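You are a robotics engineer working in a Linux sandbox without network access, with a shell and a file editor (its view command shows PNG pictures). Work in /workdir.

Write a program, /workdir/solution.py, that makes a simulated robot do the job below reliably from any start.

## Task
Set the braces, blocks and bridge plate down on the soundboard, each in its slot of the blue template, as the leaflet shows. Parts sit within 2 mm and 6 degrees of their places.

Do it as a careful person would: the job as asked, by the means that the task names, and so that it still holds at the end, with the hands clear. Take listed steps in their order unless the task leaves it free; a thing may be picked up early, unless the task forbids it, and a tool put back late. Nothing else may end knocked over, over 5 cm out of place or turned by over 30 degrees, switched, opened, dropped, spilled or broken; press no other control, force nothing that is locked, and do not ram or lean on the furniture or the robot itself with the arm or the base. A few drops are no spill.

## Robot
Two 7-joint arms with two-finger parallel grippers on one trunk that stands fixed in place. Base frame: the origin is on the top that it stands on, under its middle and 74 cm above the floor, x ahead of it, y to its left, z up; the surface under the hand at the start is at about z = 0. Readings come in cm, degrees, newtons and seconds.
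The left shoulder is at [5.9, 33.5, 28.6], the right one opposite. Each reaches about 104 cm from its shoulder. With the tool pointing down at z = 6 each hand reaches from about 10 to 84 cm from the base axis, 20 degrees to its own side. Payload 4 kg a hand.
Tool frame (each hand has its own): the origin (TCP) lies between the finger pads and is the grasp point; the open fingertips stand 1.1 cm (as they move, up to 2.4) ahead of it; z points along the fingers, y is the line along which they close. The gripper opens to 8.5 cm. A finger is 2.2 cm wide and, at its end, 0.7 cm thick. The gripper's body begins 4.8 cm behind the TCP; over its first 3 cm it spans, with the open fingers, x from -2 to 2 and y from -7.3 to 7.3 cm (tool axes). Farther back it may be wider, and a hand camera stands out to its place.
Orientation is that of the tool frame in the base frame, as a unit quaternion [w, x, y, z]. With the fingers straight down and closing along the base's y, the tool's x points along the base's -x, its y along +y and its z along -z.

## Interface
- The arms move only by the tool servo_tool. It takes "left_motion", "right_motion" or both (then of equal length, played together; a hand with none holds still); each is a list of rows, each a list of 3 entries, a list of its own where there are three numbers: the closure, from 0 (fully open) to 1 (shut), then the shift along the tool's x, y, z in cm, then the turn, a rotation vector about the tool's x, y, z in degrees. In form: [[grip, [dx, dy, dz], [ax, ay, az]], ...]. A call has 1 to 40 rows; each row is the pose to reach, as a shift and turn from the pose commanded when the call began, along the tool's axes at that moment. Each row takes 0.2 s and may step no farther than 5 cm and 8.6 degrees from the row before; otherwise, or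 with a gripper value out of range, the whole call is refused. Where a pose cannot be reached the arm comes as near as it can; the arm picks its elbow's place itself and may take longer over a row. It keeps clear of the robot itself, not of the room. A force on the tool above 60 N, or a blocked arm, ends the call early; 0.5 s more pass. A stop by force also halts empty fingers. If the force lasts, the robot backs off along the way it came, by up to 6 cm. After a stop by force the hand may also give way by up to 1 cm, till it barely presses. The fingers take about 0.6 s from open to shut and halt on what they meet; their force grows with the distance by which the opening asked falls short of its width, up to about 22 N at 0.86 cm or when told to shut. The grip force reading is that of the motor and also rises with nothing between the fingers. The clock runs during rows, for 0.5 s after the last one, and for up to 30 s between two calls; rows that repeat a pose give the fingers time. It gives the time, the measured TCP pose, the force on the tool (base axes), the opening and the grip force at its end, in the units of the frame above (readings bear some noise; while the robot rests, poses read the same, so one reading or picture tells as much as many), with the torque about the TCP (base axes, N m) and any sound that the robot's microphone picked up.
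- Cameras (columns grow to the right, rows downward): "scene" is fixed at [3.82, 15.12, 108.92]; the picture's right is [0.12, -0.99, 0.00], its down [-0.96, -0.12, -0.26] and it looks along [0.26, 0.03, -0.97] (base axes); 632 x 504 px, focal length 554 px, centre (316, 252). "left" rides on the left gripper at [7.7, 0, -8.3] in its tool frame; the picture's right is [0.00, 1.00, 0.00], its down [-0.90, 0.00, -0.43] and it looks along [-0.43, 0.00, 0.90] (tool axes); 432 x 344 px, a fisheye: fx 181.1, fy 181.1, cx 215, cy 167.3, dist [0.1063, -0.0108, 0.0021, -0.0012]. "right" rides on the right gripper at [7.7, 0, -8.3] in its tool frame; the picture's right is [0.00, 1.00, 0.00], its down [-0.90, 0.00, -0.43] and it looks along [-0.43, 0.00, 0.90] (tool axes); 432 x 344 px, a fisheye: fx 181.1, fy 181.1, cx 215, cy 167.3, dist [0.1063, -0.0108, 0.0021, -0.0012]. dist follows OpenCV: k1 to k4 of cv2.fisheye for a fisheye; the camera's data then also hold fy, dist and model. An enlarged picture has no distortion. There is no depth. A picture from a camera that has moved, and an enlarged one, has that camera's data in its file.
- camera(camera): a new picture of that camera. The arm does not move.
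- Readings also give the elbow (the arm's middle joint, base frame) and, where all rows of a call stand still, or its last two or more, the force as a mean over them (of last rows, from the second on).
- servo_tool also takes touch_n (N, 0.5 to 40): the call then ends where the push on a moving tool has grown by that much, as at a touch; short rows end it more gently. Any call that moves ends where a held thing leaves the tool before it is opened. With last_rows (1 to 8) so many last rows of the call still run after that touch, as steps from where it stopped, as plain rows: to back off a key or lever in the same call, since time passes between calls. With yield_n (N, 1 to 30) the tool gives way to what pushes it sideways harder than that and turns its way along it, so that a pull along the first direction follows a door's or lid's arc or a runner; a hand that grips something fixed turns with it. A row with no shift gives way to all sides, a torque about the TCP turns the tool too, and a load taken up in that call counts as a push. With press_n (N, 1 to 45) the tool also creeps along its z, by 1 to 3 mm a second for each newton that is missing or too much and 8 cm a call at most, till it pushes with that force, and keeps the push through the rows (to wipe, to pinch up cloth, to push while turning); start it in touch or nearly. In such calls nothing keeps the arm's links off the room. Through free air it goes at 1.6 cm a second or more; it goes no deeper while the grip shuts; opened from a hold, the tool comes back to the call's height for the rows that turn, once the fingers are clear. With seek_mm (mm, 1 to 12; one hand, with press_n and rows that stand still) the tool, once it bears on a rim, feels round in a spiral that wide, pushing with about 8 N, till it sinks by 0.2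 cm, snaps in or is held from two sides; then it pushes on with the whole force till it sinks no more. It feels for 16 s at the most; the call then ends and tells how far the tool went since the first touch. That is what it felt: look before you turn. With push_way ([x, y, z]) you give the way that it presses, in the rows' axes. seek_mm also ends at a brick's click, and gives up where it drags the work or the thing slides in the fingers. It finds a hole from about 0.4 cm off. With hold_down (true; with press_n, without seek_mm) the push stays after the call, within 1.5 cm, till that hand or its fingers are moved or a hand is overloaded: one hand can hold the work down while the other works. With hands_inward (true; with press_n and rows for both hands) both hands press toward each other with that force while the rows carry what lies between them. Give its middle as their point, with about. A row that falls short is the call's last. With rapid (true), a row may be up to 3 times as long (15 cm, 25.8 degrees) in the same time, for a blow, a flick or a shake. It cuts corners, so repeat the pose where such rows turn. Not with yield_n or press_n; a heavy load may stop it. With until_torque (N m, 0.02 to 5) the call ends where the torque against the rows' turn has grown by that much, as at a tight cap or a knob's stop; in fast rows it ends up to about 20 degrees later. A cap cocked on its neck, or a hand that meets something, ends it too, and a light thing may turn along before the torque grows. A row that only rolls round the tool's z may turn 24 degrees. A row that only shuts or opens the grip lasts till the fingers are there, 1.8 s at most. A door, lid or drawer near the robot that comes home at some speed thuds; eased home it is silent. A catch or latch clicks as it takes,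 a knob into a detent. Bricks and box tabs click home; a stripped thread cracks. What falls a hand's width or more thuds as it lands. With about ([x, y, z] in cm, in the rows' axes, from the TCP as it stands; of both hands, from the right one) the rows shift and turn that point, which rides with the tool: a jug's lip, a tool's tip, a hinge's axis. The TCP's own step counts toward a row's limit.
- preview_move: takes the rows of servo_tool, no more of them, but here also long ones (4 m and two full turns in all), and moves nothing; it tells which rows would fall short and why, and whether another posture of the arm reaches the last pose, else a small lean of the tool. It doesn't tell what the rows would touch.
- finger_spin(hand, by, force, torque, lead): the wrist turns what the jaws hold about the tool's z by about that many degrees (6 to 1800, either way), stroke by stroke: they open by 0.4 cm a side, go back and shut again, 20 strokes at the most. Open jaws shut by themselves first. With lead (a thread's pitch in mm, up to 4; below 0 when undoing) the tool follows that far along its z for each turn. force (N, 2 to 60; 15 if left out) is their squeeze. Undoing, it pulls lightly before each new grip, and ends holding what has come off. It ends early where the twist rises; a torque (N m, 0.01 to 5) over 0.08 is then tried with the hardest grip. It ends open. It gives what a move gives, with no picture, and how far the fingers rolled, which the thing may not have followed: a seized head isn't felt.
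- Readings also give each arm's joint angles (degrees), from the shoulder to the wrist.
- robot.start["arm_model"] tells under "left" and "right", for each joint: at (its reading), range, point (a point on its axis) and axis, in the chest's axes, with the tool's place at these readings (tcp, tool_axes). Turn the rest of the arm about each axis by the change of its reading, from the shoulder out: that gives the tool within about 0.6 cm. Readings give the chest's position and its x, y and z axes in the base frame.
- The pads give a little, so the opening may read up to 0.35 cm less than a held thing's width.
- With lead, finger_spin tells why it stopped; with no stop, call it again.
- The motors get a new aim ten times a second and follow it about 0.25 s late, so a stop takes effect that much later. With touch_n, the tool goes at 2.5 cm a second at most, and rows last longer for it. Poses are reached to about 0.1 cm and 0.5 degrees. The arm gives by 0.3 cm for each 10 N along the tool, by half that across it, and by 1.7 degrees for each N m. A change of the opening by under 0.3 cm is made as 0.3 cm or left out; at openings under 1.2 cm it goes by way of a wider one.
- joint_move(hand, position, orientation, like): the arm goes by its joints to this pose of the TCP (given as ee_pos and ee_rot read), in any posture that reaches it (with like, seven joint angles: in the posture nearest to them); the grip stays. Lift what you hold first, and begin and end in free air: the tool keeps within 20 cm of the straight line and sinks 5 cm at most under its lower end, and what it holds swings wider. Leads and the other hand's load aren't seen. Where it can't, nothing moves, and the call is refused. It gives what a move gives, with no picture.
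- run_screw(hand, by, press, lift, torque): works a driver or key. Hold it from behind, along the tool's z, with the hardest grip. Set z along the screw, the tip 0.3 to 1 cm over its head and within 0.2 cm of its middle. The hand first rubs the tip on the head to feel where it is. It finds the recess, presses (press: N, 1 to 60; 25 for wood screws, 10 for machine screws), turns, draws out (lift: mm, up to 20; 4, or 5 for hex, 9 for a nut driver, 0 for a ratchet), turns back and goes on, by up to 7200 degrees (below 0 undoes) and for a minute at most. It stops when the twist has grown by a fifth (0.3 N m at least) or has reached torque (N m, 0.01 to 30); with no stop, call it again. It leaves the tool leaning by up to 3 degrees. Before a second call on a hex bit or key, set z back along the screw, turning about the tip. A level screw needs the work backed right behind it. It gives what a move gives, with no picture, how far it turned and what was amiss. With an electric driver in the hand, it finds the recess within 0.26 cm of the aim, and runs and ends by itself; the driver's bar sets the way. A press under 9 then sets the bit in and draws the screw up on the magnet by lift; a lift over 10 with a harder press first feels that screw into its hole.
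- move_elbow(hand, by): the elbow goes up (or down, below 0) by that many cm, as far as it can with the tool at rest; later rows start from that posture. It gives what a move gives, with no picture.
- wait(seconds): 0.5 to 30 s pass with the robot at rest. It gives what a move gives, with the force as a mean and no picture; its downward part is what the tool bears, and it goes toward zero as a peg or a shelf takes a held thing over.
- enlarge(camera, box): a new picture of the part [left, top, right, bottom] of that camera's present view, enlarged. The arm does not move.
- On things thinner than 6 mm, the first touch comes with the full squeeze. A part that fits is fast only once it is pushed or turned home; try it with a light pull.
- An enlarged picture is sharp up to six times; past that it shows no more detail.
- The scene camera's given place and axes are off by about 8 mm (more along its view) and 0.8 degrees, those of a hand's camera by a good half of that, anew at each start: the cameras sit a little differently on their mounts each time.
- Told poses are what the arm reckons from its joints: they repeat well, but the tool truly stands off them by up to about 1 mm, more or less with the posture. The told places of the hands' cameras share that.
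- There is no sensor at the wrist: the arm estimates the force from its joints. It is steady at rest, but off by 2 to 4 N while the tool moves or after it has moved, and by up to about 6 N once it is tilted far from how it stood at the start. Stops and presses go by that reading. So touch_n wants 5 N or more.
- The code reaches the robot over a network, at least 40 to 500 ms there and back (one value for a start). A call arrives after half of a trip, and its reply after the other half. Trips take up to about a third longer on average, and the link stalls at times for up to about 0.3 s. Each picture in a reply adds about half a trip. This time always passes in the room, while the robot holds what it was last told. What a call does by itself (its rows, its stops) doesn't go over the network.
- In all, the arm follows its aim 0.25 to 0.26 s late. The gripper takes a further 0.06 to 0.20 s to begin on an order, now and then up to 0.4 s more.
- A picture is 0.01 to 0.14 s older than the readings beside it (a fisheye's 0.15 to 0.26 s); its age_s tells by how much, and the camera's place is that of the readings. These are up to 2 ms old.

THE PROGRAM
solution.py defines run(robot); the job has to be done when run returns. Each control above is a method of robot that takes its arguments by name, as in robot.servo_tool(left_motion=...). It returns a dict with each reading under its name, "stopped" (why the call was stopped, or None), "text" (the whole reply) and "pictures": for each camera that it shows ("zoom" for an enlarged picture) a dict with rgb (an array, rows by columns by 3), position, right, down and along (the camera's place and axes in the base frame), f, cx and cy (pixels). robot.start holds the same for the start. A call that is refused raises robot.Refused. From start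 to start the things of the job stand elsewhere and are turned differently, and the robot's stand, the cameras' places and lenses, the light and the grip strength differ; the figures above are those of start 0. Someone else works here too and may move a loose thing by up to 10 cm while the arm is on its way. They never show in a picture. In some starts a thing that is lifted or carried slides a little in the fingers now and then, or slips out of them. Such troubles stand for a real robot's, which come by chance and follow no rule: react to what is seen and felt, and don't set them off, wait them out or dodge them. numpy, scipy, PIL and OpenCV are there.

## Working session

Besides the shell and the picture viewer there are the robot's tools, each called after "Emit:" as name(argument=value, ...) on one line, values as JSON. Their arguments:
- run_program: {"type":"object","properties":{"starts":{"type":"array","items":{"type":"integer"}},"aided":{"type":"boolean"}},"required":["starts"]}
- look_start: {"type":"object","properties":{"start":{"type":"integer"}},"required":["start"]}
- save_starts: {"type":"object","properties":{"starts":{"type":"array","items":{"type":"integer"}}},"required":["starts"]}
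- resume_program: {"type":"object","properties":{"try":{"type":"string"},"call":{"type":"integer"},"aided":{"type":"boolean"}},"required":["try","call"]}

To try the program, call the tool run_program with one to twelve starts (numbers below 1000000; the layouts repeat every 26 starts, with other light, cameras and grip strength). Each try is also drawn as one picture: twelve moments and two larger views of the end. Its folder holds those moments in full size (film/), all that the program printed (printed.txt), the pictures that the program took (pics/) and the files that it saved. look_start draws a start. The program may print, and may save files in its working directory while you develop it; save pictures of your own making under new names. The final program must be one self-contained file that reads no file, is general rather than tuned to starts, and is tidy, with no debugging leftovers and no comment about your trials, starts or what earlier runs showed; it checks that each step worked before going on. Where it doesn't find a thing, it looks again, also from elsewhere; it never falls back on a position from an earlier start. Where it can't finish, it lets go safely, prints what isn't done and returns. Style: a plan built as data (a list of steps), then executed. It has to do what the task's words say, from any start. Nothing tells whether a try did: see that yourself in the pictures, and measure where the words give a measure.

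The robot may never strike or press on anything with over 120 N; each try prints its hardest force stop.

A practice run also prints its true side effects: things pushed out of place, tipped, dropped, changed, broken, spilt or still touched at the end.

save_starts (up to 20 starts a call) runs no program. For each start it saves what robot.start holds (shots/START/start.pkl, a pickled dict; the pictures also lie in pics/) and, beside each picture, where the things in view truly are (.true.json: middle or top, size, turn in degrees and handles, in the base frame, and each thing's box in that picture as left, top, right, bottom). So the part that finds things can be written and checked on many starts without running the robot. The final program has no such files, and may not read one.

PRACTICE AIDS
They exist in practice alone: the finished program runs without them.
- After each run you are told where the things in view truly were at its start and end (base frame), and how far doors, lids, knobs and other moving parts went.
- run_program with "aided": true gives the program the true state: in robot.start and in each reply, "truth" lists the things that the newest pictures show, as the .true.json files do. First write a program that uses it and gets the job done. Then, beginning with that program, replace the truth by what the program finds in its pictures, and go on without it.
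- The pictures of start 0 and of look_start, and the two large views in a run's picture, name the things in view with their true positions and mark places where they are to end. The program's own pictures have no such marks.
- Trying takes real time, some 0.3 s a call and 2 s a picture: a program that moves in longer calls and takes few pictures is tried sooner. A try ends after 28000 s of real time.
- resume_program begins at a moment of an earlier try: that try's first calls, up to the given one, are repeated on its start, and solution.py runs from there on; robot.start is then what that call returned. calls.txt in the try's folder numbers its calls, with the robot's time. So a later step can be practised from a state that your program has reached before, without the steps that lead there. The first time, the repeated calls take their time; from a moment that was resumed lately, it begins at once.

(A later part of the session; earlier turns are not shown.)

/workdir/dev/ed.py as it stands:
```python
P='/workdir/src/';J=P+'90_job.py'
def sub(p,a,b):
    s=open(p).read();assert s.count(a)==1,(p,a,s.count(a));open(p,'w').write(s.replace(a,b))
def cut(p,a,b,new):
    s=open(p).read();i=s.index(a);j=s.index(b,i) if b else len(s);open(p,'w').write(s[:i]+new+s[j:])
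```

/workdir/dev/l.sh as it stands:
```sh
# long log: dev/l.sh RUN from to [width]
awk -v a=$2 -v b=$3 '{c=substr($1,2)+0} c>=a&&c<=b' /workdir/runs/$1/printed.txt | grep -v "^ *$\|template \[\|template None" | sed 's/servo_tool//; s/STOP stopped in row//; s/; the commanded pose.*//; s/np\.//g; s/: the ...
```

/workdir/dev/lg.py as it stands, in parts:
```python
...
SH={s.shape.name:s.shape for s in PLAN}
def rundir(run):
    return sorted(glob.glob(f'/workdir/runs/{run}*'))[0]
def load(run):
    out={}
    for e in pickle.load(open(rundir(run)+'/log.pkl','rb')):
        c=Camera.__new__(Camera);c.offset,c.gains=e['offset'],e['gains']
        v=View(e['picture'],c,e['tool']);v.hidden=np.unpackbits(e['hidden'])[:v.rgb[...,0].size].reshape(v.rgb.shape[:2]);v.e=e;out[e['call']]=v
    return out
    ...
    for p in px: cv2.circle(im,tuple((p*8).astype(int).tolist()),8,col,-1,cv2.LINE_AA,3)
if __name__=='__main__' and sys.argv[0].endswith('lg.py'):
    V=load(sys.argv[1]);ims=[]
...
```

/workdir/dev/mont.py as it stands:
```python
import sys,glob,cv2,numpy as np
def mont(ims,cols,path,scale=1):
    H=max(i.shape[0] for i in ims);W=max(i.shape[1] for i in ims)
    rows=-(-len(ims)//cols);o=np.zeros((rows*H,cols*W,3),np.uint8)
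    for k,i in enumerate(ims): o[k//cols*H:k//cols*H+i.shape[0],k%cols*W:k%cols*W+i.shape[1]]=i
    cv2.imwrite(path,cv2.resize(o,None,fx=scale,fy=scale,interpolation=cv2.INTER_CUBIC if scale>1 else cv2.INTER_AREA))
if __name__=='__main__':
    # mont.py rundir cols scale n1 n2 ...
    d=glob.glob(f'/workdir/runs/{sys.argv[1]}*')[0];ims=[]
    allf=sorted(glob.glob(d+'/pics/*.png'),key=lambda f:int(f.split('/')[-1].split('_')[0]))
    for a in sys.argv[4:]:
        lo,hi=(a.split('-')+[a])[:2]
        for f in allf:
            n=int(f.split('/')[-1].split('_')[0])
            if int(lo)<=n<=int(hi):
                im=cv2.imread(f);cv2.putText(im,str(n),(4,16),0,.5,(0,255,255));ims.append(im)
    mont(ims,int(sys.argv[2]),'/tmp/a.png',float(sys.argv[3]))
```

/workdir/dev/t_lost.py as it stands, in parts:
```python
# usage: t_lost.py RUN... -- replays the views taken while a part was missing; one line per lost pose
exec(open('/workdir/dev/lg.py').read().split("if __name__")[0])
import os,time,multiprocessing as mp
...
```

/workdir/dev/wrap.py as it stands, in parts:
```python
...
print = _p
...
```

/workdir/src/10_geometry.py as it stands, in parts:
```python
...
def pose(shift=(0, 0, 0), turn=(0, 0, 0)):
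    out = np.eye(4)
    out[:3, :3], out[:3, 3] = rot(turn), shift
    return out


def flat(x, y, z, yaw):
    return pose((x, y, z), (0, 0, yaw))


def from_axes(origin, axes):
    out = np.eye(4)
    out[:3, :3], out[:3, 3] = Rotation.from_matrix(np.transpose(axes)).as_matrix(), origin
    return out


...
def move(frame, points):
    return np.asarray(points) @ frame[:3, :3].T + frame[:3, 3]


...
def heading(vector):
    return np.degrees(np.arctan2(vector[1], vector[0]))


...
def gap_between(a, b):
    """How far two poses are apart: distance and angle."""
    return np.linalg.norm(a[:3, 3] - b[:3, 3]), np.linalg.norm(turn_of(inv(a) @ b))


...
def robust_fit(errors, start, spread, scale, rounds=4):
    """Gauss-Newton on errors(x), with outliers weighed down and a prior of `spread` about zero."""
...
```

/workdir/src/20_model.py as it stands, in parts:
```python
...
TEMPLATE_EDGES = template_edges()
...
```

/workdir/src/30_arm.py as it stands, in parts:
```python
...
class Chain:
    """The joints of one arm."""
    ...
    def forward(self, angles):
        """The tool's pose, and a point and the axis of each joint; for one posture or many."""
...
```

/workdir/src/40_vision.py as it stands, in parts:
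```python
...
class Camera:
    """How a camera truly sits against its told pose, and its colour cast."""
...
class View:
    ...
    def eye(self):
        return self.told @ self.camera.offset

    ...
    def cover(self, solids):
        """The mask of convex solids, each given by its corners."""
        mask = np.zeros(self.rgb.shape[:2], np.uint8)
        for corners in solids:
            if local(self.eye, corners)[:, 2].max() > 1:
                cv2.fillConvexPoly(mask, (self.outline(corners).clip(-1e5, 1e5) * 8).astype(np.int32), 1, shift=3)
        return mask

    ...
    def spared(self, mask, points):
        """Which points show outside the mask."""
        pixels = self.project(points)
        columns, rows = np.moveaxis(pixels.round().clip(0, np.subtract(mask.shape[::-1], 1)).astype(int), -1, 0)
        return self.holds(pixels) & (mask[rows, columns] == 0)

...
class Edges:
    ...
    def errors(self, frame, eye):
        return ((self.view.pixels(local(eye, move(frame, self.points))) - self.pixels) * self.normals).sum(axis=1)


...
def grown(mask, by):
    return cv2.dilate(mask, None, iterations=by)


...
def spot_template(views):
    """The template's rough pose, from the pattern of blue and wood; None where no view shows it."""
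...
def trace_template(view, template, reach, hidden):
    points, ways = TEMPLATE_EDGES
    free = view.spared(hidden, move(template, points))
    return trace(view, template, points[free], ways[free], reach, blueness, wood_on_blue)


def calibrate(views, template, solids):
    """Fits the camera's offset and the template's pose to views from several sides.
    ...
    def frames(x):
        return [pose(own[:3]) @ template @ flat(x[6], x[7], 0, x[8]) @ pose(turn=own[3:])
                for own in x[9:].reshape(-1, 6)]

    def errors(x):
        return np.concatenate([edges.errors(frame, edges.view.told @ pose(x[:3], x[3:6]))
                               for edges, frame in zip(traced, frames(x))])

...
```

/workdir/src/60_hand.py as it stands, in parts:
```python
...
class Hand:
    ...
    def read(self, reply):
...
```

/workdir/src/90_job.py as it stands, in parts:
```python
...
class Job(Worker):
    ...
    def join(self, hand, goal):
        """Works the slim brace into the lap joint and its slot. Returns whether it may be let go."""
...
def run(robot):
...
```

```bash
cd /workdir; cat src/40_vision*; python3 dev/lg.py 047_start118 4 0.9 1-31
```

```text
# ---------------------------------------------------------------- pictures

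TABLE_COLOUR = np.float32((1.27, 1, 0.75))


class Camera:
    """How a camera truly sits against its told pose, and its colour cast."""

    def __init__(self, picture):
        self.offset = np.eye(4)
        rgb = cv2.blur(picture["rgb"], (5, 5)).reshape(-1, 3).astype(np.float32)
        red, green, blue = rgb.T
        wood = rgb[(red > 60) & (red < 245) & (red > 1.35 * blue) & (red > 1.15 * green)]
        cast = np.median(wood / wood[:, 1:2], axis=0) if len(wood) > 200 else TABLE_COLOUR
        self.gains = TABLE_COLOUR / cast


class View:
    """A hand's picture, with its colour cast taken out."""

    def __init__(self, picture, camera, tool):
        self.picture, self.camera, self.tool = picture, camera, tool
        self.told = from_axes(move(tool, LENS), [picture["right"], picture["down"], picture["along"]])
        self.rgb = cv2.GaussianBlur(picture["rgb"] * camera.gains, (0, 0), 0.6)
        self.hidden = None  # the mask of what the robot hides

    @property
    def eye(self):
        return self.told @ self.camera.offset

    def pixels(self, rays):
        """Where points in the camera's frame show."""
        lens = self.picture
        if lens.get("model") == "fisheye":
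            side = np.linalg.norm(rays[..., :2], axis=-1, keepdims=True) + 1e-9
            angle = np.arctan2(side, rays[..., 2:])
            offsets = rays[..., :2] / side * angle * np.polyval([*lens["dist"][::-1], 1], angle ** 2)
        else:
            offsets = rays[..., :2] / np.maximum(rays[..., 2:], 1e-3)
        return offsets * lens["f"] + (lens["cx"], lens["cy"])

    def project(self, points):
        return self.pixels(local(self.eye, points))

    def rays(self, pixels):
        """The directions in which an enlarged picture's pixels look."""
        offsets = (pixels - (self.picture["cx"], self.picture["cy"])) / self.picture["f"]
        return unit(offsets @ self.eye[:3, :2].T + self.eye[:3, 2])

    def on_plane(self, pixels, z):
        rays = self.rays(pixels)
        return self.eye[:3, 3] + rays * ((z - self.eye[2, 3]) / np.minimum(rays[..., 2:], -0.05))

    def grain(self, point):
        """The size of a pixel at that point."""
        return np.maximum(local(self.eye, point)[..., 2], 1) / self.picture["f"]

    def span(self, length, least, most):
        """How many pixels that length takes up on the table, in the middle of an enlarged picture; within limits."""
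        return int(np.clip(length / self.grain(self.on_plane(np.divide(self.rgb.shape[1::-1], 2), 1)), least, most))

    def outline(self, corners):
        """The outline of a convex solid, clockwise in the picture."""
        return cv2.convexHull(self.project(corners).astype(np.float32))[:, 0]

    def cover(self, solids):
        """The mask of convex solids, each given by its corners."""
        mask = np.zeros(self.rgb.shape[:2], np.uint8)
        for corners in solids:
            if local(self.eye, corners)[:, 2].max() > 1:
                cv2.fillConvexPoly(mask, (self.outline(corners).clip(-1e5, 1e5) * 8).astype(np.int32), 1, shift=3)
        return mask

    def behind(self, spheres):
        """The mask of what spheres hide."""
        height, width = self.rgb.shape[:2]
        rays = self.rays(np.dstack(np.meshgrid(np.arange(1.5, width, 4), np.arange(1.5, height, 4))))
        centres, radii = spheres[:, :3] - self.eye[:3, 3], spheres[:, 3] + 0.15
        grazing = (centres ** 2).sum(axis=1) - radii ** 2
        hit = (rays @ centres[grazing > 1].T > np.sqrt(grazing[grazing > 1])).any(axis=-1)
        return cv2.resize(cv2.dilate(hit.astype(np.uint8), None), (width, height), interpolation=cv2.INTER_NEAREST)

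    def spared(self, mask, points):
        """Which points show outside the mask."""
        pixels = self.project(points)
        columns, rows = np.moveaxis(pixels.round().clip(0, np.subtract(mask.shape[::-1], 1)).astype(int), -1, 0)
        return self.holds(pixels) & (mask[rows, columns] == 0)

    def sees_well(self, point, slant=48):
        """Whether the camera is near enough to a point, and steeply enough over it, to measure a part there."""
        way = self.eye[:3, 3] - point
        return np.linalg.norm(way) < min(45, way[2] / np.cos(np.radians(slant)))

    def holds(self, pixels):
        return ((pixels > 1) & (pixels < np.subtract(self.rgb.shape[1::-1], 2))).all(axis=-1)

    def colours(self, pixels):
        """The colours at a 2D array of pixels; black outside the picture."""
        return cv2.remap(self.rgb, pixels.clip(-9, 9999).astype(np.float32), None, cv2.INTER_LINEAR)


def is_blue(rgb):
    return (rgb[..., 2] > 1.08 * rgb[..., 0] + 3) & (rgb[..., 1] > rgb[..., 0])


def is_wood(rgb):
    return rgb[..., 0] > 1.25 * rgb[..., 2] + 6


def blueness(rgb):
    """About zero on all woods."""
    return rgb[..., 2] - 0.62 * rgb[..., 0]


def paleness(rgb):
    """Zero on the table, also in shade or glare; above on spruce, below on the dark woods."""
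    return rgb @ np.float32((-0.47, 1, -0.54)) / (rgb.mean(axis=-1) + 10)


def greenness(rgb):
    """Lower on the blocks than on anything round them."""
    return (rgb[..., 1] - rgb[..., 0]) / (rgb[..., 1] + rgb[..., 0] + 10)


def floor_grid(cell, z=0.0):
    """Points on a level plane over all of the table that can be reached; x by rows, y by columns."""
    x, y = np.meshgrid(np.arange(-25, 95, cell), np.arange(-75, 110, cell), indexing="ij")
    return np.dstack([x, y, np.full_like(x, z)])


@dataclass
class Edges:
    """Points of a model, and where across its edges a view shows them."""
    view: View
    points: np.ndarray
    pixels: np.ndarray
    normals: np.ndarray  # in cm a pixel

    def errors(self, frame, eye):
        return ((self.view.pixels(local(eye, move(frame, self.points))) - self.pixels) * self.normals).sum(axis=1)


def trace(view, frame, points, ways, reach, tone, accept):
    """Looks for edges within `reach`: the tone steps up to the right of their ways.

    accept(inner, outer) judges the colours on both sides.
    """
    if not len(points):
        return Edges(view, points, points[:, :2], points[:, :2])
    pixels, scale = view.project(move(frame, points)), 1 / view.grain(move(frame, points))
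    along = unit(view.project(move(frame, points + 0.01 * ways)) - pixels)
    across = along[:, ::-1] * (-1, 1)
    steps = np.linspace(-1, 1, 33)
    spans = np.maximum(reach * scale, 3.5)
    lines = pixels[:, None] + (across * spans[:, None])[:, None] * steps[:, None]
    colours = np.mean([view.colours(lines + along[:, None] * side) for side in (-1, 0, 1)], axis=0)
    tones = tone(colours)
    rise = tones - (tones[:, :5].mean(axis=1) + tones[:, -5:].mean(axis=1))[:, None] / 2
    last = np.minimum(32 - np.argmax(rise[:, ::-1] < 0, axis=1), 31)
    low, high = (rise[np.arange(len(rise)), last + by] for by in (0, 1))
    found = steps[last] - low / np.maximum(high - low, 1e-6) / 16
    good = (view.holds(lines).all(axis=1) & (abs(found) < 0.75)
            & accept(colours[:, :5].mean(axis=1), colours[:, -5:].mean(axis=1)))
    return Edges(view, points[good], (pixels + across * (found * spans)[:, None])[good],
                 (across / scale[:, None])[good])


def wood_on_blue(inner, outer):
    return is_blue(outer) & ((blueness(inner) < 0.3 * blueness(outer)) | (inner[..., 0] > inner[..., 2] + 10))


def dark_on_blue(inner, outer):
    return wood_on_blue(inner, outer) & (paleness(inner) < 0)


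def block_on_anything(inner, outer):
    return greenness(inner) < np.minimum(-0.13, greenness(outer) - 0.04)


def grown(mask, by):
    return cv2.dilate(mask, None, iterations=by)


# ---------------------------------------------------------------- seeing the template

def spot_template(views):
    """The template's rough pose, from the pattern of blue and wood; None where no view shows it."""
    cell, half = 0.4, 56
    grid = floor_grid(cell, TEMPLATE_TOP)
    pattern = np.zeros((2 * half + 1, 2 * half + 1), np.float32)
    cells = [(curve[:, 1::-1] / cell + half).round().astype(np.int32)
             for curve in [OUTLINE * 1.1, OUTLINE, SOUNDHOLE] + [step.rim for step in PLAN]]
    for index, polygon in enumerate(cells):
        cv2.fillPoly(pattern, [polygon], 1 if index == 1 else -2)
    pattern /= abs(pattern).sum()
    best = 0.3, None
    for view in views:
        colours = view.colours(view.project(grid))
        seen = is_blue(colours).astype(np.float32) - is_wood(colours)
        for yaw in range(0, 360, 3):
            turned = cv2.warpAffine(pattern, cv2.getRotationMatrix2D((half, half), yaw, 1), pattern.shape)
            _, score, _, (column, row) = cv2.minMaxLoc(cv2.matchTemplate(seen, turned, cv2.TM_CCORR))
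            if score > best[0]:
                best = score, flat(*grid[row + half, column + half], yaw)
    return best[1]


def trace_template(view, template, reach, hidden):
    points, ways = TEMPLATE_EDGES
    free = view.spared(hidden, move(template, points))
    return trace(view, template, points[free], ways[free], reach, blueness, wood_on_blue)


def calibrate(views, template, solids):
    """Fits the camera's offset and the template's pose to views from several sides.

    Returns that pose, or None where the views do not agree.
    """
    camera = views[0].camera
    spread = np.r_[[0.4] * 3, [0.5] * 3, 2, 2, 4, ([0.04] * 3 + [0.08] * 3) * len(views)]
    x = np.zeros(len(spread))

    def frames(x):
        return [pose(own[:3]) @ template @ flat(x[6], x[7], 0, x[8]) @ pose(turn=own[3:])
                for own in x[9:].reshape(-1, 6)]

    def errors(x):
        return np.concatenate([edges.errors(frame, edges.view.told @ pose(x[:3], x[3:6]))
                               for edges, frame in zip(traced, frames(x))])

    for reach in (1.2, 0.8, 0.5, 0.3, 0.25):
        camera.offset = pose(x[:3], x[3:6])
        traced = [trace_template(view, frame, reach, grown(view.hidden | view.cover(solids), 4))
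                  for view, frame in zip(views, frames(x))]
        x = robust_fit(errors, x, spread, reach / 10)
    camera.offset = pose(x[:3], x[3:6])
    agree = np.median(abs(errors(x))) < 0.03 and min(len(edges.points) for edges in traced) > 80
    return template @ flat(x[6], x[7], 0, x[8]) if agree else None
```

View /tmp/a.png

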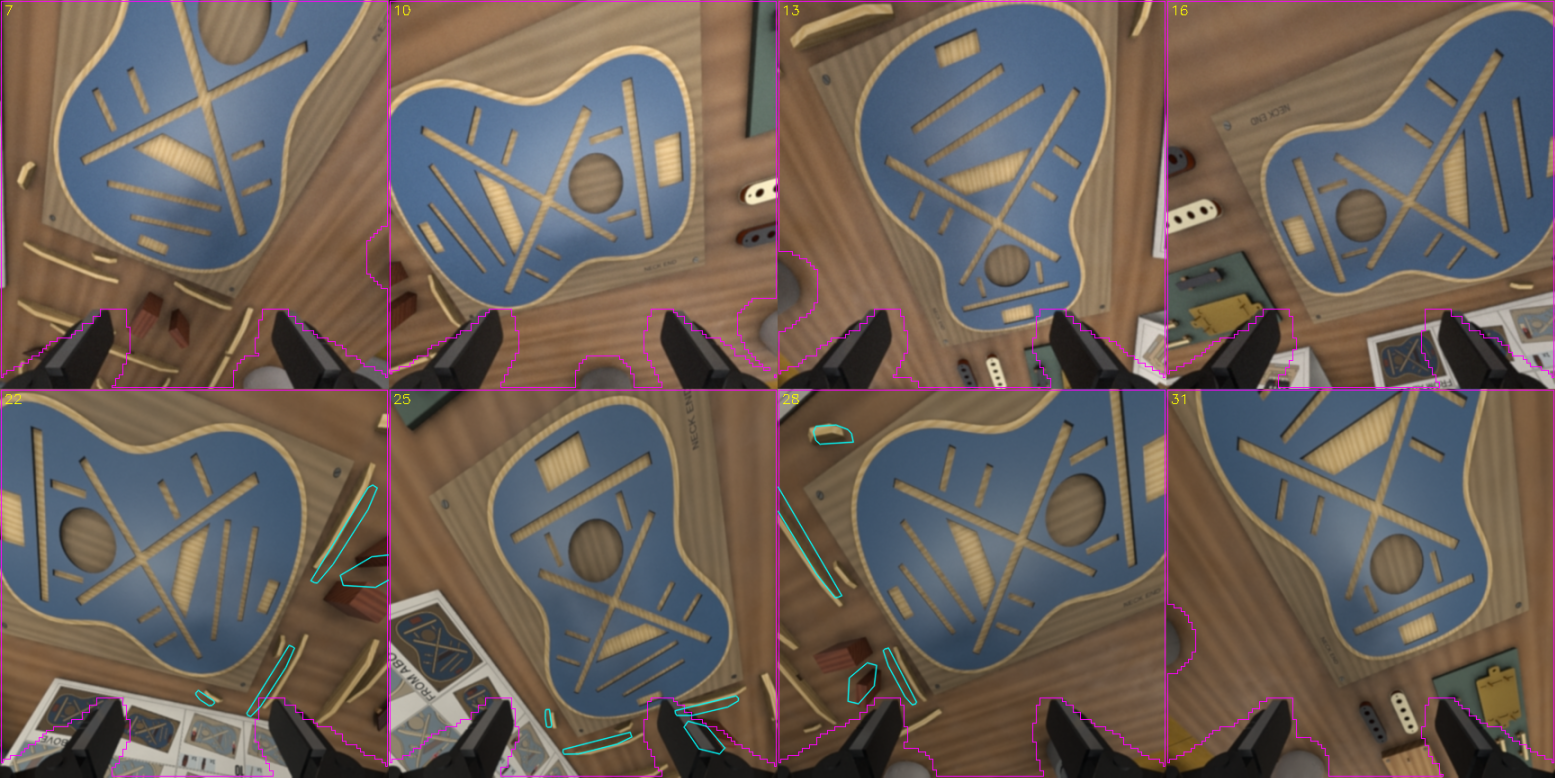

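```bash
cd /workdir; cat > /tmp/c1.py <<'EOF'
import sys; sys.argv=sys.argv[:1]+sys.argv[1:]
exec(open('/workdir/dev/lg.py').read().split("if __name__")[0])
import inspect
src=open('/workdir/src/40_vision.py').read()
code=src[src.index('def calibrate('):].replace("    agree =","    DBG.update(x=x,traced=traced,err=errors(x),frames=frames(x))\n    agree =")
DBG={}; exec(code)
def first_views(run):
    V=load(run); vs=list(V.values()); out={}
    for v in vs[:8]:
        out.setdefault(v.e['hand'],[]).append(v)
    return out
def show(run):
    for hand,vs in first_views(run).items():
        cam=Camera.__new__(Camera);cam.offset=np.eye(4);cam.gains=vs[0].camera.gains
        for v in vs: v.camera=cam
        t0=vs[0].e['template']
        t=calibrate(vs,t0,[move(f,SH[n].corners) for n,f,*_ in vs[0].e['loose']])
        x=DBG['x']
        print(run[-8:],hand[0],t0[:2,3],'%.0f'%heading(t0[:2,0]),'->',None if t is None else '%s %.1f'%(t[:2,3],heading(t[:2,0])),x[:6],[len(e.points) for e in DBG['traced']],'med %.3f'%np.median(abs(DBG['err'])),'in %.2f'%np.mean(abs(DBG['err'])<0.05),'own %.2f %.2f'%(abs(x[9:].reshape(-1,6)[:,:3]).max(),abs(x[9:].reshape(-1,6)[:,3:]).max()))
if __name__=='__main__':
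    for d in sorted(glob.glob('/workdir/runs/'+sys.argv[1]+'*')): show(d.split('/')[-1])
EOF
timeout 500 python3 /tmp/c1.py 047; sed -n '/^def fit_template/,/^$/p' src/*.py; sed -n '/^def robust_fit/,/^$/p' src/10*
```

```text
start114 r [ 35.4 -11.8] -90 -> [ 35.7 -11.2] -89.9 [0.22 0.05 0.34 0.   0.42 0.09] [1367, 1659, 1690, 1569] med 0.008 in 0.99 own 0.02 0.06
start114 l [ 35.7 -11.2] -90 -> [ 35.81 -11.19] -89.8 [ 0.22 -0.18 -0.1  -0.07  0.23  0.53] [1637, 1691, 1595, 1360] med 0.008 in 0.99 own 0.02 0.07
start115 r [ 35.4 -11. ] -90 -> [ 35.63 -11.25] -90.0 [-0.28  0.24  0.02  0.3   0.1  -0.33] [1353, 1672, 1685, 1607] med 0.009 in 0.99 own 0.02 0.18
start115 l [ 35.63 -11.25] -90 -> [ 35.6  -11.22] -90.0 [ 0.14 -0.55 -0.27 -0.38 -0.02 -0.19] [1648, 1662, 1570, 1383] med 0.008 in 0.98 own 0.03 0.18
start116 r [ 35.8 -11.8] -90 -> [ 35.73 -11.18] -89.9 [-0.04 -0.46  0.45 -0.21  0.22  0.22] [1370, 1653, 1681, 1556] med 0.010 in 0.98 own 0.03 0.07
start116 l [ 35.73 -11.18] -90 -> [ 35.66 -11.17] -90.0 [ 0.1   0.02  0.81 -0.09 -0.38  0.23] [1634, 1680, 1546, 1294] med 0.008 in 1.00 own 0.04 0.11
start117 r [ 35.4 -11.4] -90 -> [ 35.71 -11.25] -90.1 [-0.01  0.17  0.72 -0.14 -0.13  0.14] [1323, 1669, 1694, 1564] med 0.008 in 1.00 own 0.01 0.08
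start117 l [ 35.71 -11.25] -90 -> [ 35.67 -11.13] -89.8 [ 0.33 -0.13  0.7   0.38  0.19  0.44] [1617, 1682, 1567, 1299] med 0.008 in 0.99 own 0.02 0.17
start118 r [34.2 -1. ] -90 -> [35.03 -0.91] -92.7 [-0.2  -0.25  1.01 -0.96 -1.67  2.31] [228, 357, 1614, 1625] med 0.008 in 0.96 own 0.50 0.10
start118 l [35.03 -0.91] -93 -> [35.78 -1.18] -89.9 [-0.15  0.42  0.29 -0.24 -0.36  0.18] [1624, 1689, 1551, 1292] med 0.008 in 0.99 own 0.03 0.06
start119 r [36.2 -1. ] -90 -> [35.69 -1.2 ] -90.1 [ 0.12 -0.35 -0.26 -0.09 -0.37  0.03] [1438, 1675, 1709, 1676] med 0.010 in 0.98 own 0.02 0.05
start119 l [35.69 -1.2 ] -90 -> [35.75 -1.24] -90.1 [ 0.19 -0.09  0.11 -0.21 -0.23 -0.08] [1629, 1672, 1581, 1332] med 0.008 in 0.99 own 0.02 0.16
start120 r [ 35. -11.] -90 -> [ 35.6  -11.19] -89.9 [-0.35  0.39 -0.31 -0.35  0.16 -0.15] [1342, 1680, 1689, 1609] med 0.009 in 0.99 own 0.02 0.18
start120 l [ 35.6  -11.19] -90 -> [ 35.59 -11.22] -90.0 [-0.23  0.01 -0.8   0.21 -0.43  0.18] [1691, 1651, 1592, 1413] med 0.008 in 0.99 own 0.04 0.14
start121 r [35.8 -1.4] -90 -> [35.68 -1.22] -89.9 [ 0.18 -0.21 -0.42 -0.07 -0.19  0.38] [1453, 1674, 1715, 1681] med 0.009 in 0.99 own 0.02 0.07
start121 l [35.68 -1.22] -90 -> [35.73 -1.2 ] -89.9 [ 0.31  0.27 -0.43 -0.65  0.48  0.46] [1621, 1678, 1629, 1333] med 0.008 in 0.99 own 0.01 0.06
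start122 r [ 35.4 -11. ] -90 -> [ 35.68 -11.2 ] -90.1 [-0.42 -0.14  0.33 -0.38  0.09 -0.21] [1329, 1674, 1684, 1575] med 0.008 in 0.99 own 0.02 0.04
start122 l [ 35.68 -11.2 ] -90 -> [ 35.82 -11.12] -89.9 [-0.04 -0.26  0.26 -0.03 -0.12  0.08] [1657, 1686, 1566, 1341] med 0.007 in 1.00 own 0.03 0.09
start123 r [ 35.8 -11. ] -90 -> [ 35.73 -11.18] -90.1 [-0.08 -0.13  0.5   0.14 -0.35 -0.34] [1341, 1673, 1678, 1562] med 0.008 in 1.00 own 0.03 0.09
start123 l [ 35.73 -11.18] -90 -> [ 35.69 -11.12] -89.9 [ 0.18 -0.16 -0.32  0.29 -0.32  0.12] [1673, 1684, 1600, 1400] med 0.007 in 0.99 own 0.03 0.16
start124 r [ 35.  -11.8] -90 -> [ 35.68 -11.22] -90.1 [ 0.36 -0.04  0.4  -0.48  0.19 -0.52] [1354, 1668, 1702, 1561] med 0.008 in 0.99 own 0.03 0.05
start124 l [ 35.68 -11.22] -90 -> [ 35.7  -11.21] -89.9 [-0.02 -0.03 -0.9   0.39  0.07 -0.32] [1695, 1653, 1632, 1421] med 0.010 in 0.98 own 0.03 0.07
start125 r [35.8 -1.4] -90 -> [35.73 -1.15] -89.9 [-0.02 -0.07 -1.19 -0.54  0.18 -0.05] [1462, 1648, 1706, 1687] med 0.009 in 0.97 own 0.03 0.13
start125 l [35.73 -1.15] -90 -> [35.71 -1.17] -90.0 [-0.03 -0.36  0.46 -0.22  0.18 -0.25] [1626, 1678, 1587, 1327] med 0.007 in 0.99 own 0.03 0.11
def fit_template(view, template, solids):
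    """The template's pose as this view shows it; or None."""
    x, hidden = np.zeros(4), grown(view.hidden | view.cover(solids), 5)
    for reach in (0.4, 0.25):
        edges = trace_template(view, template @ flat(*x), reach, hidden)
        if len(edges.points) < 30:
            return None
        x = robust_fit(lambda x: edges.errors(template @ flat(*x), view.eye), x, (0.3, 0.3, 0.05, 0.4), 0.03)
    return template @ flat(*x)

def robust_fit(errors, start, spread, scale, rounds=4):
    """Gauss-Newton on errors(x), with outliers weighed down and a prior of `spread` about zero."""
    x = np.array(start, float)
    first = errors(x)
    slopes = np.array([(errors(x + 1e-4 * step) - first) / 1e-4 for step in np.eye(len(x))]).T
    prior = np.diag(1 / np.square(spread))
    for _ in range(rounds):
        miss = errors(x)
        weight = 1 / (scale ** 2 + miss ** 2)
        x -= np.linalg.solve(slopes.T @ (slopes * weight[:, None]) + prior,
                             slopes.T @ (weight * miss) + prior @ x)
    return x
```

```bash
cd /workdir; cat > /tmp/c2.py <<'EOF'
exec(open('/tmp/c1.py').read().split("def show")[0])
import time,multiprocessing as mp
cv2.setNumThreads(1)
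def one(run):
    out=[]
    for hand,vs in first_views(run).items():
        cam=Camera.__new__(Camera);cam.offset=np.eye(4);cam.gains=vs[0].camera.gains
        for v in vs: v.camera=cam
        t=time.time();sp=[spot_template([v]) for v in vs];dt=time.time()-t
        sp=[s for s in sp if s is not None]
        m=sp[0].copy();m[:3,3]=np.mean([s[:3,3] for s in sp],axis=0)
        t=calibrate(vs,m,[])
        if t is None: out.append(f'{run} {hand} NONE');continue
        share=[len(e.points)/v.spared(grown(v.hidden,4),move(f,TEMPLATE_EDGES[0])).sum() for e,v,f in zip(DBG['traced'],vs,DBG['frames'])]
        out.append('%s %s n%d each %s mean %.2f yaw %s share %.2f own %.2f %.0fs'%(run[-3:],hand[0],len(sp),np.array([np.linalg.norm((s-t)[:2,3]) for s in sp]),np.linalg.norm((m-t)[:2,3]),[round(heading(s[:2,0])) for s in sp],min(share),abs(DBG['x'][9:].reshape(-1,6)[:,:3]).max(),dt))
    return '\n'.join(out)
runs=[d.split('/')[-1] for p in sys.argv[1:] for d in sorted(glob.glob('/workdir/runs/'+p+'*'))]
for r in mp.Pool(2).imap(one,runs): print(r,flush=True)
EOF
timeout 550 python3 /tmp/c2.py 047_start11 046
```

```text
114 r n4 each [0.54 0.54 0.36 0.36] mean 0.10 yaw [-90, -90, -90, -90] share 0.97 own 0.01 1s
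114 l n4 each [0.44 0.44 0.59 0.45] mean 0.13 yaw [-90, -90, -90, -90] share 0.98 own 0.02 1s
115 r n4 each [0.28 0.28 0.23 0.3 ] mean 0.06 yaw [-90, -90, -90, -90] share 0.97 own 0.02 1s
115 l n4 each [0.63 0.3  0.3  0.27] mean 0.10 yaw [-90, -90, -90, -90] share 0.98 own 0.03 1s
116 r n4 each [0.19 0.19 0.4  0.23] mean 0.04 yaw [-90, -90, -90, -90] share 0.97 own 0.03 1s
116 l n4 each [0.35 0.35 0.59 0.59] mean 0.05 yaw [-90, -90, -90, -90] share 0.99 own 0.04 1s
117 r n4 each [0.56 0.51 0.55 0.4 ] mean 0.20 yaw [-90, -90, -90, -90] share 0.97 own 0.01 1s
117 l n4 each [0.68 0.59 0.55 0.3 ] mean 0.15 yaw [-90, -90, -90, -90] share 0.98 own 0.02 1s
118 r n4 each [1.49 1.31 1.49 1.26] mean 0.31 yaw [-90, -90, -90, -90] share 0.99 own 0.02 1s
118 l n4 each [0.8  0.73 0.75 0.71] mean 0.15 yaw [-90, -90, -90, -90] share 0.98 own 0.03 1s
119 r n4 each [0.36 0.35 0.61 0.54] mean 0.20 yaw [-90, -90, -90, -90] share 0.97 own 0.02 1s
119 l n4 each [0.17 0.17 0.17 0.25] mean 0.08 yaw [-90, -90, -90, -90] share 0.98 own 0.02 1s
105 r n4 each [0.71 0.62 0.49 0.58] mean 0.13 yaw [-90, -90, -90, -90] share 0.97 own 0.02 1s
105 l n4 each [0.5  0.53 0.72 0.36] mean 0.16 yaw [-90, -90, -90, -90] share 0.98 own 0.02 1s
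108 r n4 each [0.59 0.53 0.23 0.37] mean 0.13 yaw [-90, -90, -90, -90] share 0.98 own 0.02 1s
108 l n4 each [1.06 0.63 0.93 1.02] mean 0.17 yaw [-90, -90, -90, -90] share 0.97 own 0.02 1s
112 r n4 each [0.31 0.22 0.22 0.26] mean 0.08 yaw [-90, -90, -90, -90] share 0.99 own 0.01 1s
112 l n4 each [0.69 0.34 0.6  0.79] mean 0.06 yaw [-90, -90, -90, -90] share 0.98 own 0.04 1s
113 r n4 each [0.45 0.3  0.47 0.51] mean 0.06 yaw [-90, -90, -90, -90] share 0.97 own 0.03 1s
113 l n4 each [0.29 0.29 0.3  0.27] mean 0.12 yaw [-90, -90, -90, -90] share 0.98 own 0.02 1s
```

```bash
cd /workdir; cat > /tmp/e3.py <<'EOF'
exec(open('/workdir/dev/ed.py').read())
import glob
F=lambda n:glob.glob(f'/workdir/src/{n}_*')[0]
sub(F(40),'''    for reach in (1.2, 0.8, 0.5, 0.3, 0.25):
        camera.offset = pose(x[:3], x[3:6])
        traced = [trace_template(view, frame, reach, grown(view.hidden | view.cover(solids), 4))
                  for view, frame in zip(views, frames(x))]
        x = robust_fit(errors, x, spread, reach / 10)
    camera.offset = pose(x[:3], x[3:6])
    agree = np.median(abs(errors(x))) < 0.03 and min(len(edges.points) for edges in traced) > 80
    return template @ flat(x[6], x[7], 0, x[8]) if agree else None
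''','''    guesses = [template if (seen := spot_template([view])) is None else seen for view in views]
    for reach in (0.8, 0.8, 0.5, 0.3, 0.25):
        masks = [grown(view.hidden | view.cover(solids), 4) for view in views]
        traced = [trace_template(view, guess, reach, mask) for view, guess, mask in zip(views, guesses, masks)]
        x = robust_fit(errors, x, spread, reach / 10)
        camera.offset, guesses = pose(x[:3], x[3:6]), frames(x)
    complete = all(len(edges.points) > 80 + 0.5 * edges.view.spared(mask, move(guess, TEMPLATE_EDGES[0])).sum()
                   for edges, guess, mask in zip(traced, guesses, masks))
    return template @ flat(x[6], x[7], 0, x[8]) if complete and np.median(abs(errors(x))) < 0.03 else None
''')
EOF
python3 /tmp/e3.py; cat > /tmp/c3.py <<'EOF'
import sys
exec(open('/workdir/dev/lg.py').read().split("if __name__")[0])
import time,multiprocessing as mp
cv2.setNumThreads(1)
def one(run):
    out=[];rng=np.random.default_rng(int(run[-3:].strip('trsa')))
    V=list(load(run).values())[:8];H={}
    for v in V: H.setdefault(v.e['hand'],[]).append(v)
    for hand,vs in H.items():
        res=[];told=[v.told for v in vs]
        for k in (0,1,1,1.5):
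            cam=Camera.__new__(Camera);cam.offset=np.eye(4);cam.gains=vs[0].camera.gains
            err=pose(k*rng.normal(0,0.5,3),k*rng.normal(0,0.8,3))
            for v,t in zip(vs,told): v.camera=cam;v.told=t@err
            t=calibrate(vs,vs[0].e['template']@flat(*(k*rng.normal(0,0.8,2)),0,k*rng.normal(0,2)),[])
            if k==0: ref=t;o=cam.offset;res.append('NONE' if t is None else '%s %.1f'%(t[:2,3],heading(t[:2,0])))
            else: res.append('NONE' if t is None else '%.2f/%.2f'%gap_between(ref,t)+' c%.2f/%.2f'%gap_between(o,err@cam.offset))
        out.append(f'{run[-3:]} {hand[0]} '+' | '.join(res))
    return '\n'.join(out)
runs=[d.split('/')[-1] for p in sys.argv[1:] for d in sorted(glob.glob('/workdir/runs/'+p+'*'))]
for r in mp.Pool(2).imap(one,runs): print(r,flush=True)
EOF
timeout 570 python3 /tmp/c3.py 047_start11 046
```

```text
114 r [ 35.7 -11.2] -89.9 | 0.00/0.10 c0.01/0.10 | 0.00/0.04 c0.00/0.04 | 0.00/0.38 c0.01/0.38
114 l [ 35.81 -11.19] -89.8 | 0.00/0.02 c0.01/0.02 | 0.00/0.12 c0.01/0.12 | 0.00/0.51 c0.02/0.51
115 r [ 35.63 -11.25] -90.0 | 0.00/0.05 c0.01/0.05 | 0.00/0.03 c0.00/0.03 | 0.00/0.03 c0.01/0.03
115 l [ 35.6  -11.22] -90.0 | 0.00/0.03 c0.00/0.03 | 0.00/0.04 c0.01/0.04 | 0.00/0.13 c0.01/0.13
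116 r [ 35.73 -11.18] -89.9 | 0.00/0.01 c0.01/0.01 | 0.00/0.00 c0.01/0.01 | 0.00/0.02 c0.01/0.03
116 l [ 35.66 -11.17] -90.0 | 0.00/0.06 c0.01/0.06 | 0.00/0.02 c0.01/0.03 | NONE
117 r [ 35.71 -11.25] -90.1 | 0.00/0.04 c0.00/0.04 | 0.00/0.01 c0.01/0.01 | 0.00/0.23 c0.00/0.23
117 l [ 35.67 -11.13] -89.8 | 0.00/0.15 c0.01/0.15 | 0.00/0.08 c0.00/0.08 | 0.00/0.07 c0.00/0.07
118 r [35.7 -1.2] -89.9 | 0.00/0.13 c0.00/0.13 | 0.00/0.05 c0.00/0.05 | 0.00/0.05 c0.01/0.05
118 l [35.78 -1.18] -89.9 | 0.00/0.01 c0.00/0.01 | 0.00/0.25 c0.01/0.25 | 0.00/0.24 c0.02/0.24
119 r [35.69 -1.2 ] -90.1 | 0.00/0.13 c0.01/0.13 | 0.00/0.02 c0.00/0.02 | 0.00/0.36 c0.02/0.36
119 l [35.75 -1.24] -90.1 | 0.00/0.13 c0.01/0.13 | 0.00/0.15 c0.00/0.15 | 0.00/0.10 c0.00/0.10
105 r [ 35.74 -11.18] -89.9 | 0.00/0.08 c0.01/0.08 | 0.00/0.04 c0.01/0.04 | 0.00/0.01 c0.01/0.01
105 l [ 35.73 -11.24] -90.2 | 0.00/0.10 c0.00/0.10 | 0.00/0.14 c0.01/0.15 | 0.00/0.03 c0.00/0.03
108 r [35.71 28.79] -90.0 | 0.02/0.38 c0.02/0.38 | 0.02/0.38 c0.02/0.38 | 0.01/0.22 c0.02/0.22
108 l [35.68 28.82] -89.9 | 0.00/0.04 c0.01/0.04 | 0.00/0.03 c0.01/0.03 | 0.00/0.09 c0.01/0.09
112 r [35.66 -1.23] -89.9 | 0.00/0.05 c0.01/0.05 | 0.00/0.08 c0.01/0.08 | 0.00/0.05 c0.00/0.05
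112 l [35.56 -1.15] -90.0 | 0.00/0.03 c0.01/0.03 | 0.00/0.15 c0.01/0.15 | 0.00/0.32 c0.02/0.32
113 r [ 35.75 -11.11] -89.9 | 0.00/0.03 c0.00/0.03 | 0.00/0.06 c0.00/0.06 | 0.00/0.11 c0.01/0.11
113 l [ 35.6  -11.22] -90.1 | 0.00/0.10 c0.01/0.10 | 0.00/0.06 c0.00/0.06 | 0.00/0.28 c0.01/0.28
```

```bash
cd /workdir; sh dev/l.sh 047_start118 1010 1037 220; sed -n '1030,1037p' runs/047_start118/calls.txt | cut -c1-260; for d in runs/04[67]*/; do grep -A2 "set down" $d/printed.txt | grep "touch_n" | sed -E "s/.*'touch_n': ([0-9])\} STOP stopped in row ([0-9]+).*/\1:\2/" | tr '\n' ' '; done; echo; grep -h felt runs/04[67]*/printed.txt | awk '{printf "%s ", $NF}'
```

```text
[1010 704s]    seated? [True_]
[1010 704s] STEP 0 bridge plate 8
[1013 705s]    discovered bridge plate [35.99  3.59  1.85] -4.1 0.73
[1013 705s]    examined [35.28  4.01] 9 []
[1016 710s] take bridge plate [35.99  3.59  1.85] -4.1 right cost 0.8 lean [0. 0.] x -1.5 open 3.8
[1018 713s]    again [-10.1  -0.8   0. ] mm [0.   0.   1.55] deg
[1022 715s]      {'touch_n': 5}  20 (right hand)
[1024 715s]    felt -0.40
[1026 716s]    again [-0.  -0.5  0. ] mm [0.   0.   0.02] deg
[1035 719s]      {}  1 (right hand): the force on the tool passed its limit at 60 N (the reading
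[1035 719s]    grip missed: 0.00 for 2.40
[1036 719s]    near [34.98  3.53  2.1 ]
[1036 719s] Trouble: the fingers missed the bridge plate.
[1037 719s] STEP 0 bridge plate 8
1030 1826.0 s servo_tool
1031 1826.8 s servo_tool
1032 1827.6 s servo_tool
1033 1829.0 s servo_tool
1034 1830.0 s servo_tool
1035 1831.1 s servo_tool
1036 1832.3 s servo_tool
1037 1833.7 s servo_tool
7:2 5:9 5:10 5:9 5:10 5:9 5:9 5:9 5:8 5:10 5:6 5:9 5:10 5:10 5:7 5:10 5:9 5:9 5:10 5:9 5:10 5:9 7:4 5:10 5:10 5:9 5:10 5:6 5:10 5:10 
-0.03 -0.04 -0.05 -0.28 -0.05 -0.07 -0.08 -0.10 -0.02 -0.02 -0.05 -0.08 -0.04 -0.04 0.76 1.08 1.22 0.02 0.01 -0.40 -0.40 -0.41 -0.41 0.13 -0.39 -0.39 -0.41 -0.39 -0.39 -0.41 -0.40 -0.40 -0.39 -0.40 -0.40 0.02 -0.00 -0.02 -0.05 -0.10 -0.10 -0.04 -0.05 -0.07 
```

```bash
cd /workdir; sh dev/l.sh 047_start115 440 640 120 | grep -v "touch_n': 5\|again\|STEP\|near\|examined\|overview\|seated?\|after all" | head -50; echo; sh dev/l.sh 047_start117 600 715 150 | grep -v "STEP\|near\|examined\|overview\|seated?" | head -40
```

```text
[440 264s] take short tone bar [45.13 36.88  0.  ] 3.1 left cost 4.8 lean [ 0. 12.] x 1.5 open 2.0
[456 272s]    took w=0.59
[456 272s] set down short tone bar [41. 15.  0.] 0.0
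[457 272s]     joint_move {'hand': 'left'} STOP stopped (left hand): the held thing left the tool
[457 272s] Trouble: the short tone bar slipped out of the fingers.
[478 284s]    discovered short tone bar FALLEN1 [45.   38.35  0.  ] -175.7 0.81
[478 294s] rub left [45.02 38.09  3.56] [ 1.5 -2.6  0. ]
[484 299s] Trouble: the short tone bar had to be dragged clear.
[495 306s]    discovered short tone bar FALLEN1 [45.03 38.36  0.  ] -174.5 0.83
[495 314s] rub left [45.05 38.1   3.56] [ 1.5 -2.6  0. ]
[502 320s] Trouble: the short tone bar had to be dragged clear.
[516 328s]    discovered short tone bar FALLEN1 [45.25 38.32  0.  ] -175.6 0.80
[516 334s] rub left [45.27 38.06  3.56] [ 1.5 -2.6  0. ]
[523 341s] Trouble: the short tone bar had to be dragged clear.
[534 347s]    discovered short tone bar FALLEN1 [45.34 38.32  0.  ] -175.3 0.80
[534 354s] rub left [45.36 38.06  3.56] [ 5.2 -3.   0. ]
[541 360s] Trouble: the short tone bar had to be dragged clear.
[555 368s]    discovered short tone bar FALLEN1 [45.74 38.29  0.  ] -175.0 0.81
[555 375s] rub left [45.76 38.03  3.56] [ 1.5 -2.6  0. ]
[562 382s] Trouble: the short tone bar had to be dragged clear.
[573 388s]    discovered short tone bar FALLEN1 [45.94 38.24  0.  ] -175.2 0.82
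[573 394s] rub left [45.96 37.98  3.56] [ 1.5 -2.6  0. ]
[580 400s] Trouble: the short tone bar had to be dragged clear.
[591 406s]    discovered short tone bar FALLEN1 [46.06 37.95  0.  ] -174.9 0.77
[591 410s] rub left [46.06 37.95  3.33] [ 1.5 -2.6  0. ]
[598 417s] Trouble: the short tone bar had to be dragged clear.
[619 427s]    discovered short tone bar FALLEN1 [47.06 36.16  0.  ] -175.6 0.86
[621 430s] take short tone bar FALLEN1 [47.06 36.16  0.  ] -175.6 left cost 0.8 lean [0. 0.] x -1.5 open 2.8
[629 434s]    felt -0.08

[605 345s]      {'touch_n': 5}  15 (right hand)
[605 345s]    insert True [-0.2 -0.  -0.2] mm [-0.23  0.    0.04] deg dz 0.2 [0.2 0.4 0.5]
[613 349s] take neck block [17.23 33.66  0.  ] 162.6 right cost 0.0 lean [0. 0.] x -0.0 open 4.0
[615 351s]    again [-1.3  1.   0. ] mm [0.   0.   0.02] deg
[619 353s]    again [ 0.  -0.1  0. ] mm [0.   0.   0.25] deg
[628 355s]    grip missed: 0.00 for 2.60
[629 355s] Trouble: the fingers missed the neck block.
[636 359s]    discovered neck block [17.13 33.52  0.  ] 161.8 0.80
[642 363s] take neck block [17.13 33.52  0.  ] 161.8 right cost 0.0 lean [0. 0.] x -0.0 open 4.0
[644 364s]    again [-2.1 -0.8  0. ] mm [0.   0.   0.47] deg
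[648 367s]    again [0.2 0.5 0. ] mm [0.  0.  0.1] deg
[657 369s]    grip missed: 0.00 for 2.60
[658 370s] Trouble: the fingers missed the neck block.
[665 373s]    discovered neck block [17.18 33.53  0.  ] -18.8 0.80
[671 377s] take neck block [17.18 33.53  0.  ] -18.8 right cost 0.0 lean [-0.  0.] x 0.0 open 4.0
[673 378s]    again [1.7 0.5 0. ] mm [0.   0.   0.64] deg
[677 381s]    again [ 0.  -0.1  0. ] mm [0.   0.   0.56] deg
[686 383s]    grip missed: 0.00 for 2.60
[687 383s] Trouble: the fingers missed the neck block.
[693 387s]    discovered neck block [17.17 33.53  0.  ] 161.8 0.81
[699 391s] take neck block [17.17 33.53  0.  ] 161.8 right cost 0.2 lean [0. 0.] x -0.5 open 4.0
[701 392s]    again [-1.8 -0.3  0. ] mm [0.   0.   0.86] deg
[705 395s]    again [ 0.2 -0.3  0. ] mm [ 0.   0.  -0.6] deg
[712 398s]    took w=2.61
```

```bash
cd /workdir; cat > /tmp/a1.py <<'EOF'
import sys
exec(open('/workdir/dev/lg.py').read().split("if __name__")[0])
d=rundir(sys.argv[1]);A=pickle.load(open(d+'/ang.pkl','rb'));st,_=pickle.load(open(d+'/snaps.pkl','rb'))
h=sys.argv[2];ch=Chain(st['arm_model'][h],from_axes(st['chest position'],st['chest axes']))
for c,n,r,like,hand in A:
    if int(sys.argv[3])<=c<=int(sys.argv[4]) and r[h+'_joint angles'] is not None:
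        a=np.array(r[h+'_joint angles']);t=ch.forward(a)[0];print(c,n[:5],t[:3,3],t[:3,2],np.round(a),str(r['stopped'])[:40] if r['stopped'] else '')
EOF
python3 /tmp/a1.py 047_start117 right 616 629;python3 /tmp/a1.py 047_start117 right 703 712; python3 /tmp/a1.py 047_start115 left 479 484; python3 dev/lg.py 047_start115 4 0.9 478 495 591 619
```

```text
616 servo [17.36 33.57 14.84] [ 0.  0. -1.] [ 81.  60.   1.  38.  -1.  83. -97.] 
617 servo [17.28 33.51 11.88] [ 0. -0. -1.] [ 81.  61.   1.  41.  -1.  78. -97.] 
618 wait [17.28 33.53 12.  ] [ 0.  0. -1.] [ 81.  61.   1.  41.  -1.  78. -97.] 
620 servo [17.28 33.53 12.  ] [ 0.  0. -1.] [ 81.  61.   1.  41.  -1.  78. -97.] 
621 servo [17.28 33.53 12.  ] [ 0.  0. -1.] [ 81.  61.   1.  41.  -1.  78. -97.] 
622 servo [17.28 33.53 12.  ] [ 0.  0. -1.] [ 81.  61.   1.  41.  -1.  78. -97.] 
623 servo [17.28 33.53 12.  ] [ 0.  0. -1.] [ 81.  61.   1.  41.  -1.  78. -97.] 
624 servo [17.28 33.53 12.  ] [ 0.  0. -1.] [ 81.  61.   1.  41.  -1.  78. -97.] 
625 servo [17.28 33.53 12.  ] [ 0.  0. -1.] [ 81.  61.   1.  41.  -1.  78. -97.] 
626 servo [17.28 33.53 12.  ] [ 0.  0. -1.] [ 81.  61.   1.  41.  -1.  78. -97.] 
627 servo [17.28 33.53 12.  ] [ 0.  0. -1.] [ 81.  61.   1.  41.  -1.  78. -97.] 
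628 servo [17.28 33.53 12.  ] [ 0.  0. -1.] [ 81.  61.   1.  41.  -1.  78. -97.] 
629 servo [17.32 33.53 12.  ] [-0.  0. -1.] [ 81.  61.   1.  41.  -1.  78. -97.] 
703 servo [17.86 33.34  7.03] [ 0.  0. -1.] [ 80.  63.   0.  45.  -0.  72. -97.] 
704 wait [17.86 33.31  7.1 ] [ 0.  0. -1.] [ 80.  63.   0.  45.  -0.  72. -97.] 
706 servo [17.78 33.37  7.07] [-0.  0. -1.] [ 80.  63.   0.  45.  -0.  72. -98.] 
707 servo [17.83 33.38  4.58] [ 0.  0. -1.] [ 80.  64.   0.  46.  -0.  69. -98.] 
708 servo [17.83 33.38  4.58] [ 0.  0. -1.] [ 80.  64.   0.  46.  -0.  69. -98.] 
709 servo [17.83 33.38  4.58] [ 0.  0. -1.] [ 80.  64.   0.  46.  -0.  69. -98.] 
710 servo [17.83 33.38  4.58] [ 0.  0. -1.] [ 80.  64.   0.  46.  -0.  69. -98.] 
711 servo [17.83 33.38  4.58] [ 0.  0. -1.] [ 80.  64.   0.  46.  -0.  69. -98.] 
712 servo [17.73 33.41 14.88] [-0.  0. -1.] [ 80.  59.   1.  38.  -1.  82. -98.] 
479 servo [40.03 32.32 22.73] [ 0. -0. -1.] [  2.  10.   1. 112.  -0.  58. -30.] 
480 joint [45.05 38.12 11.9 ] [-0.03  0.37 -0.93] [  8.  30.  -2. 112.  31.  48.  54.] 
481 servo [44.97 38.12  5.61] [-0.03  0.37 -0.93] [ 10.  37.   2. 115.  34.  38.  48.] 
482 servo [45.   38.13  3.24] [-0.03  0.37 -0.93] [ 11.  40.   3. 115.  35.  35.  46.] stopped in row 12 (left hand): the force
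483 servo [46.49 35.75  2.58] [-0.03  0.38 -0.93] [ 14.  43.   2. 111.  34.  38.  45.] 
484 servo [46.51 35.55  9.87] [-0.03  0.37 -0.93] [ 11.  34.  -1. 109.  30.  48.  51.] 
```

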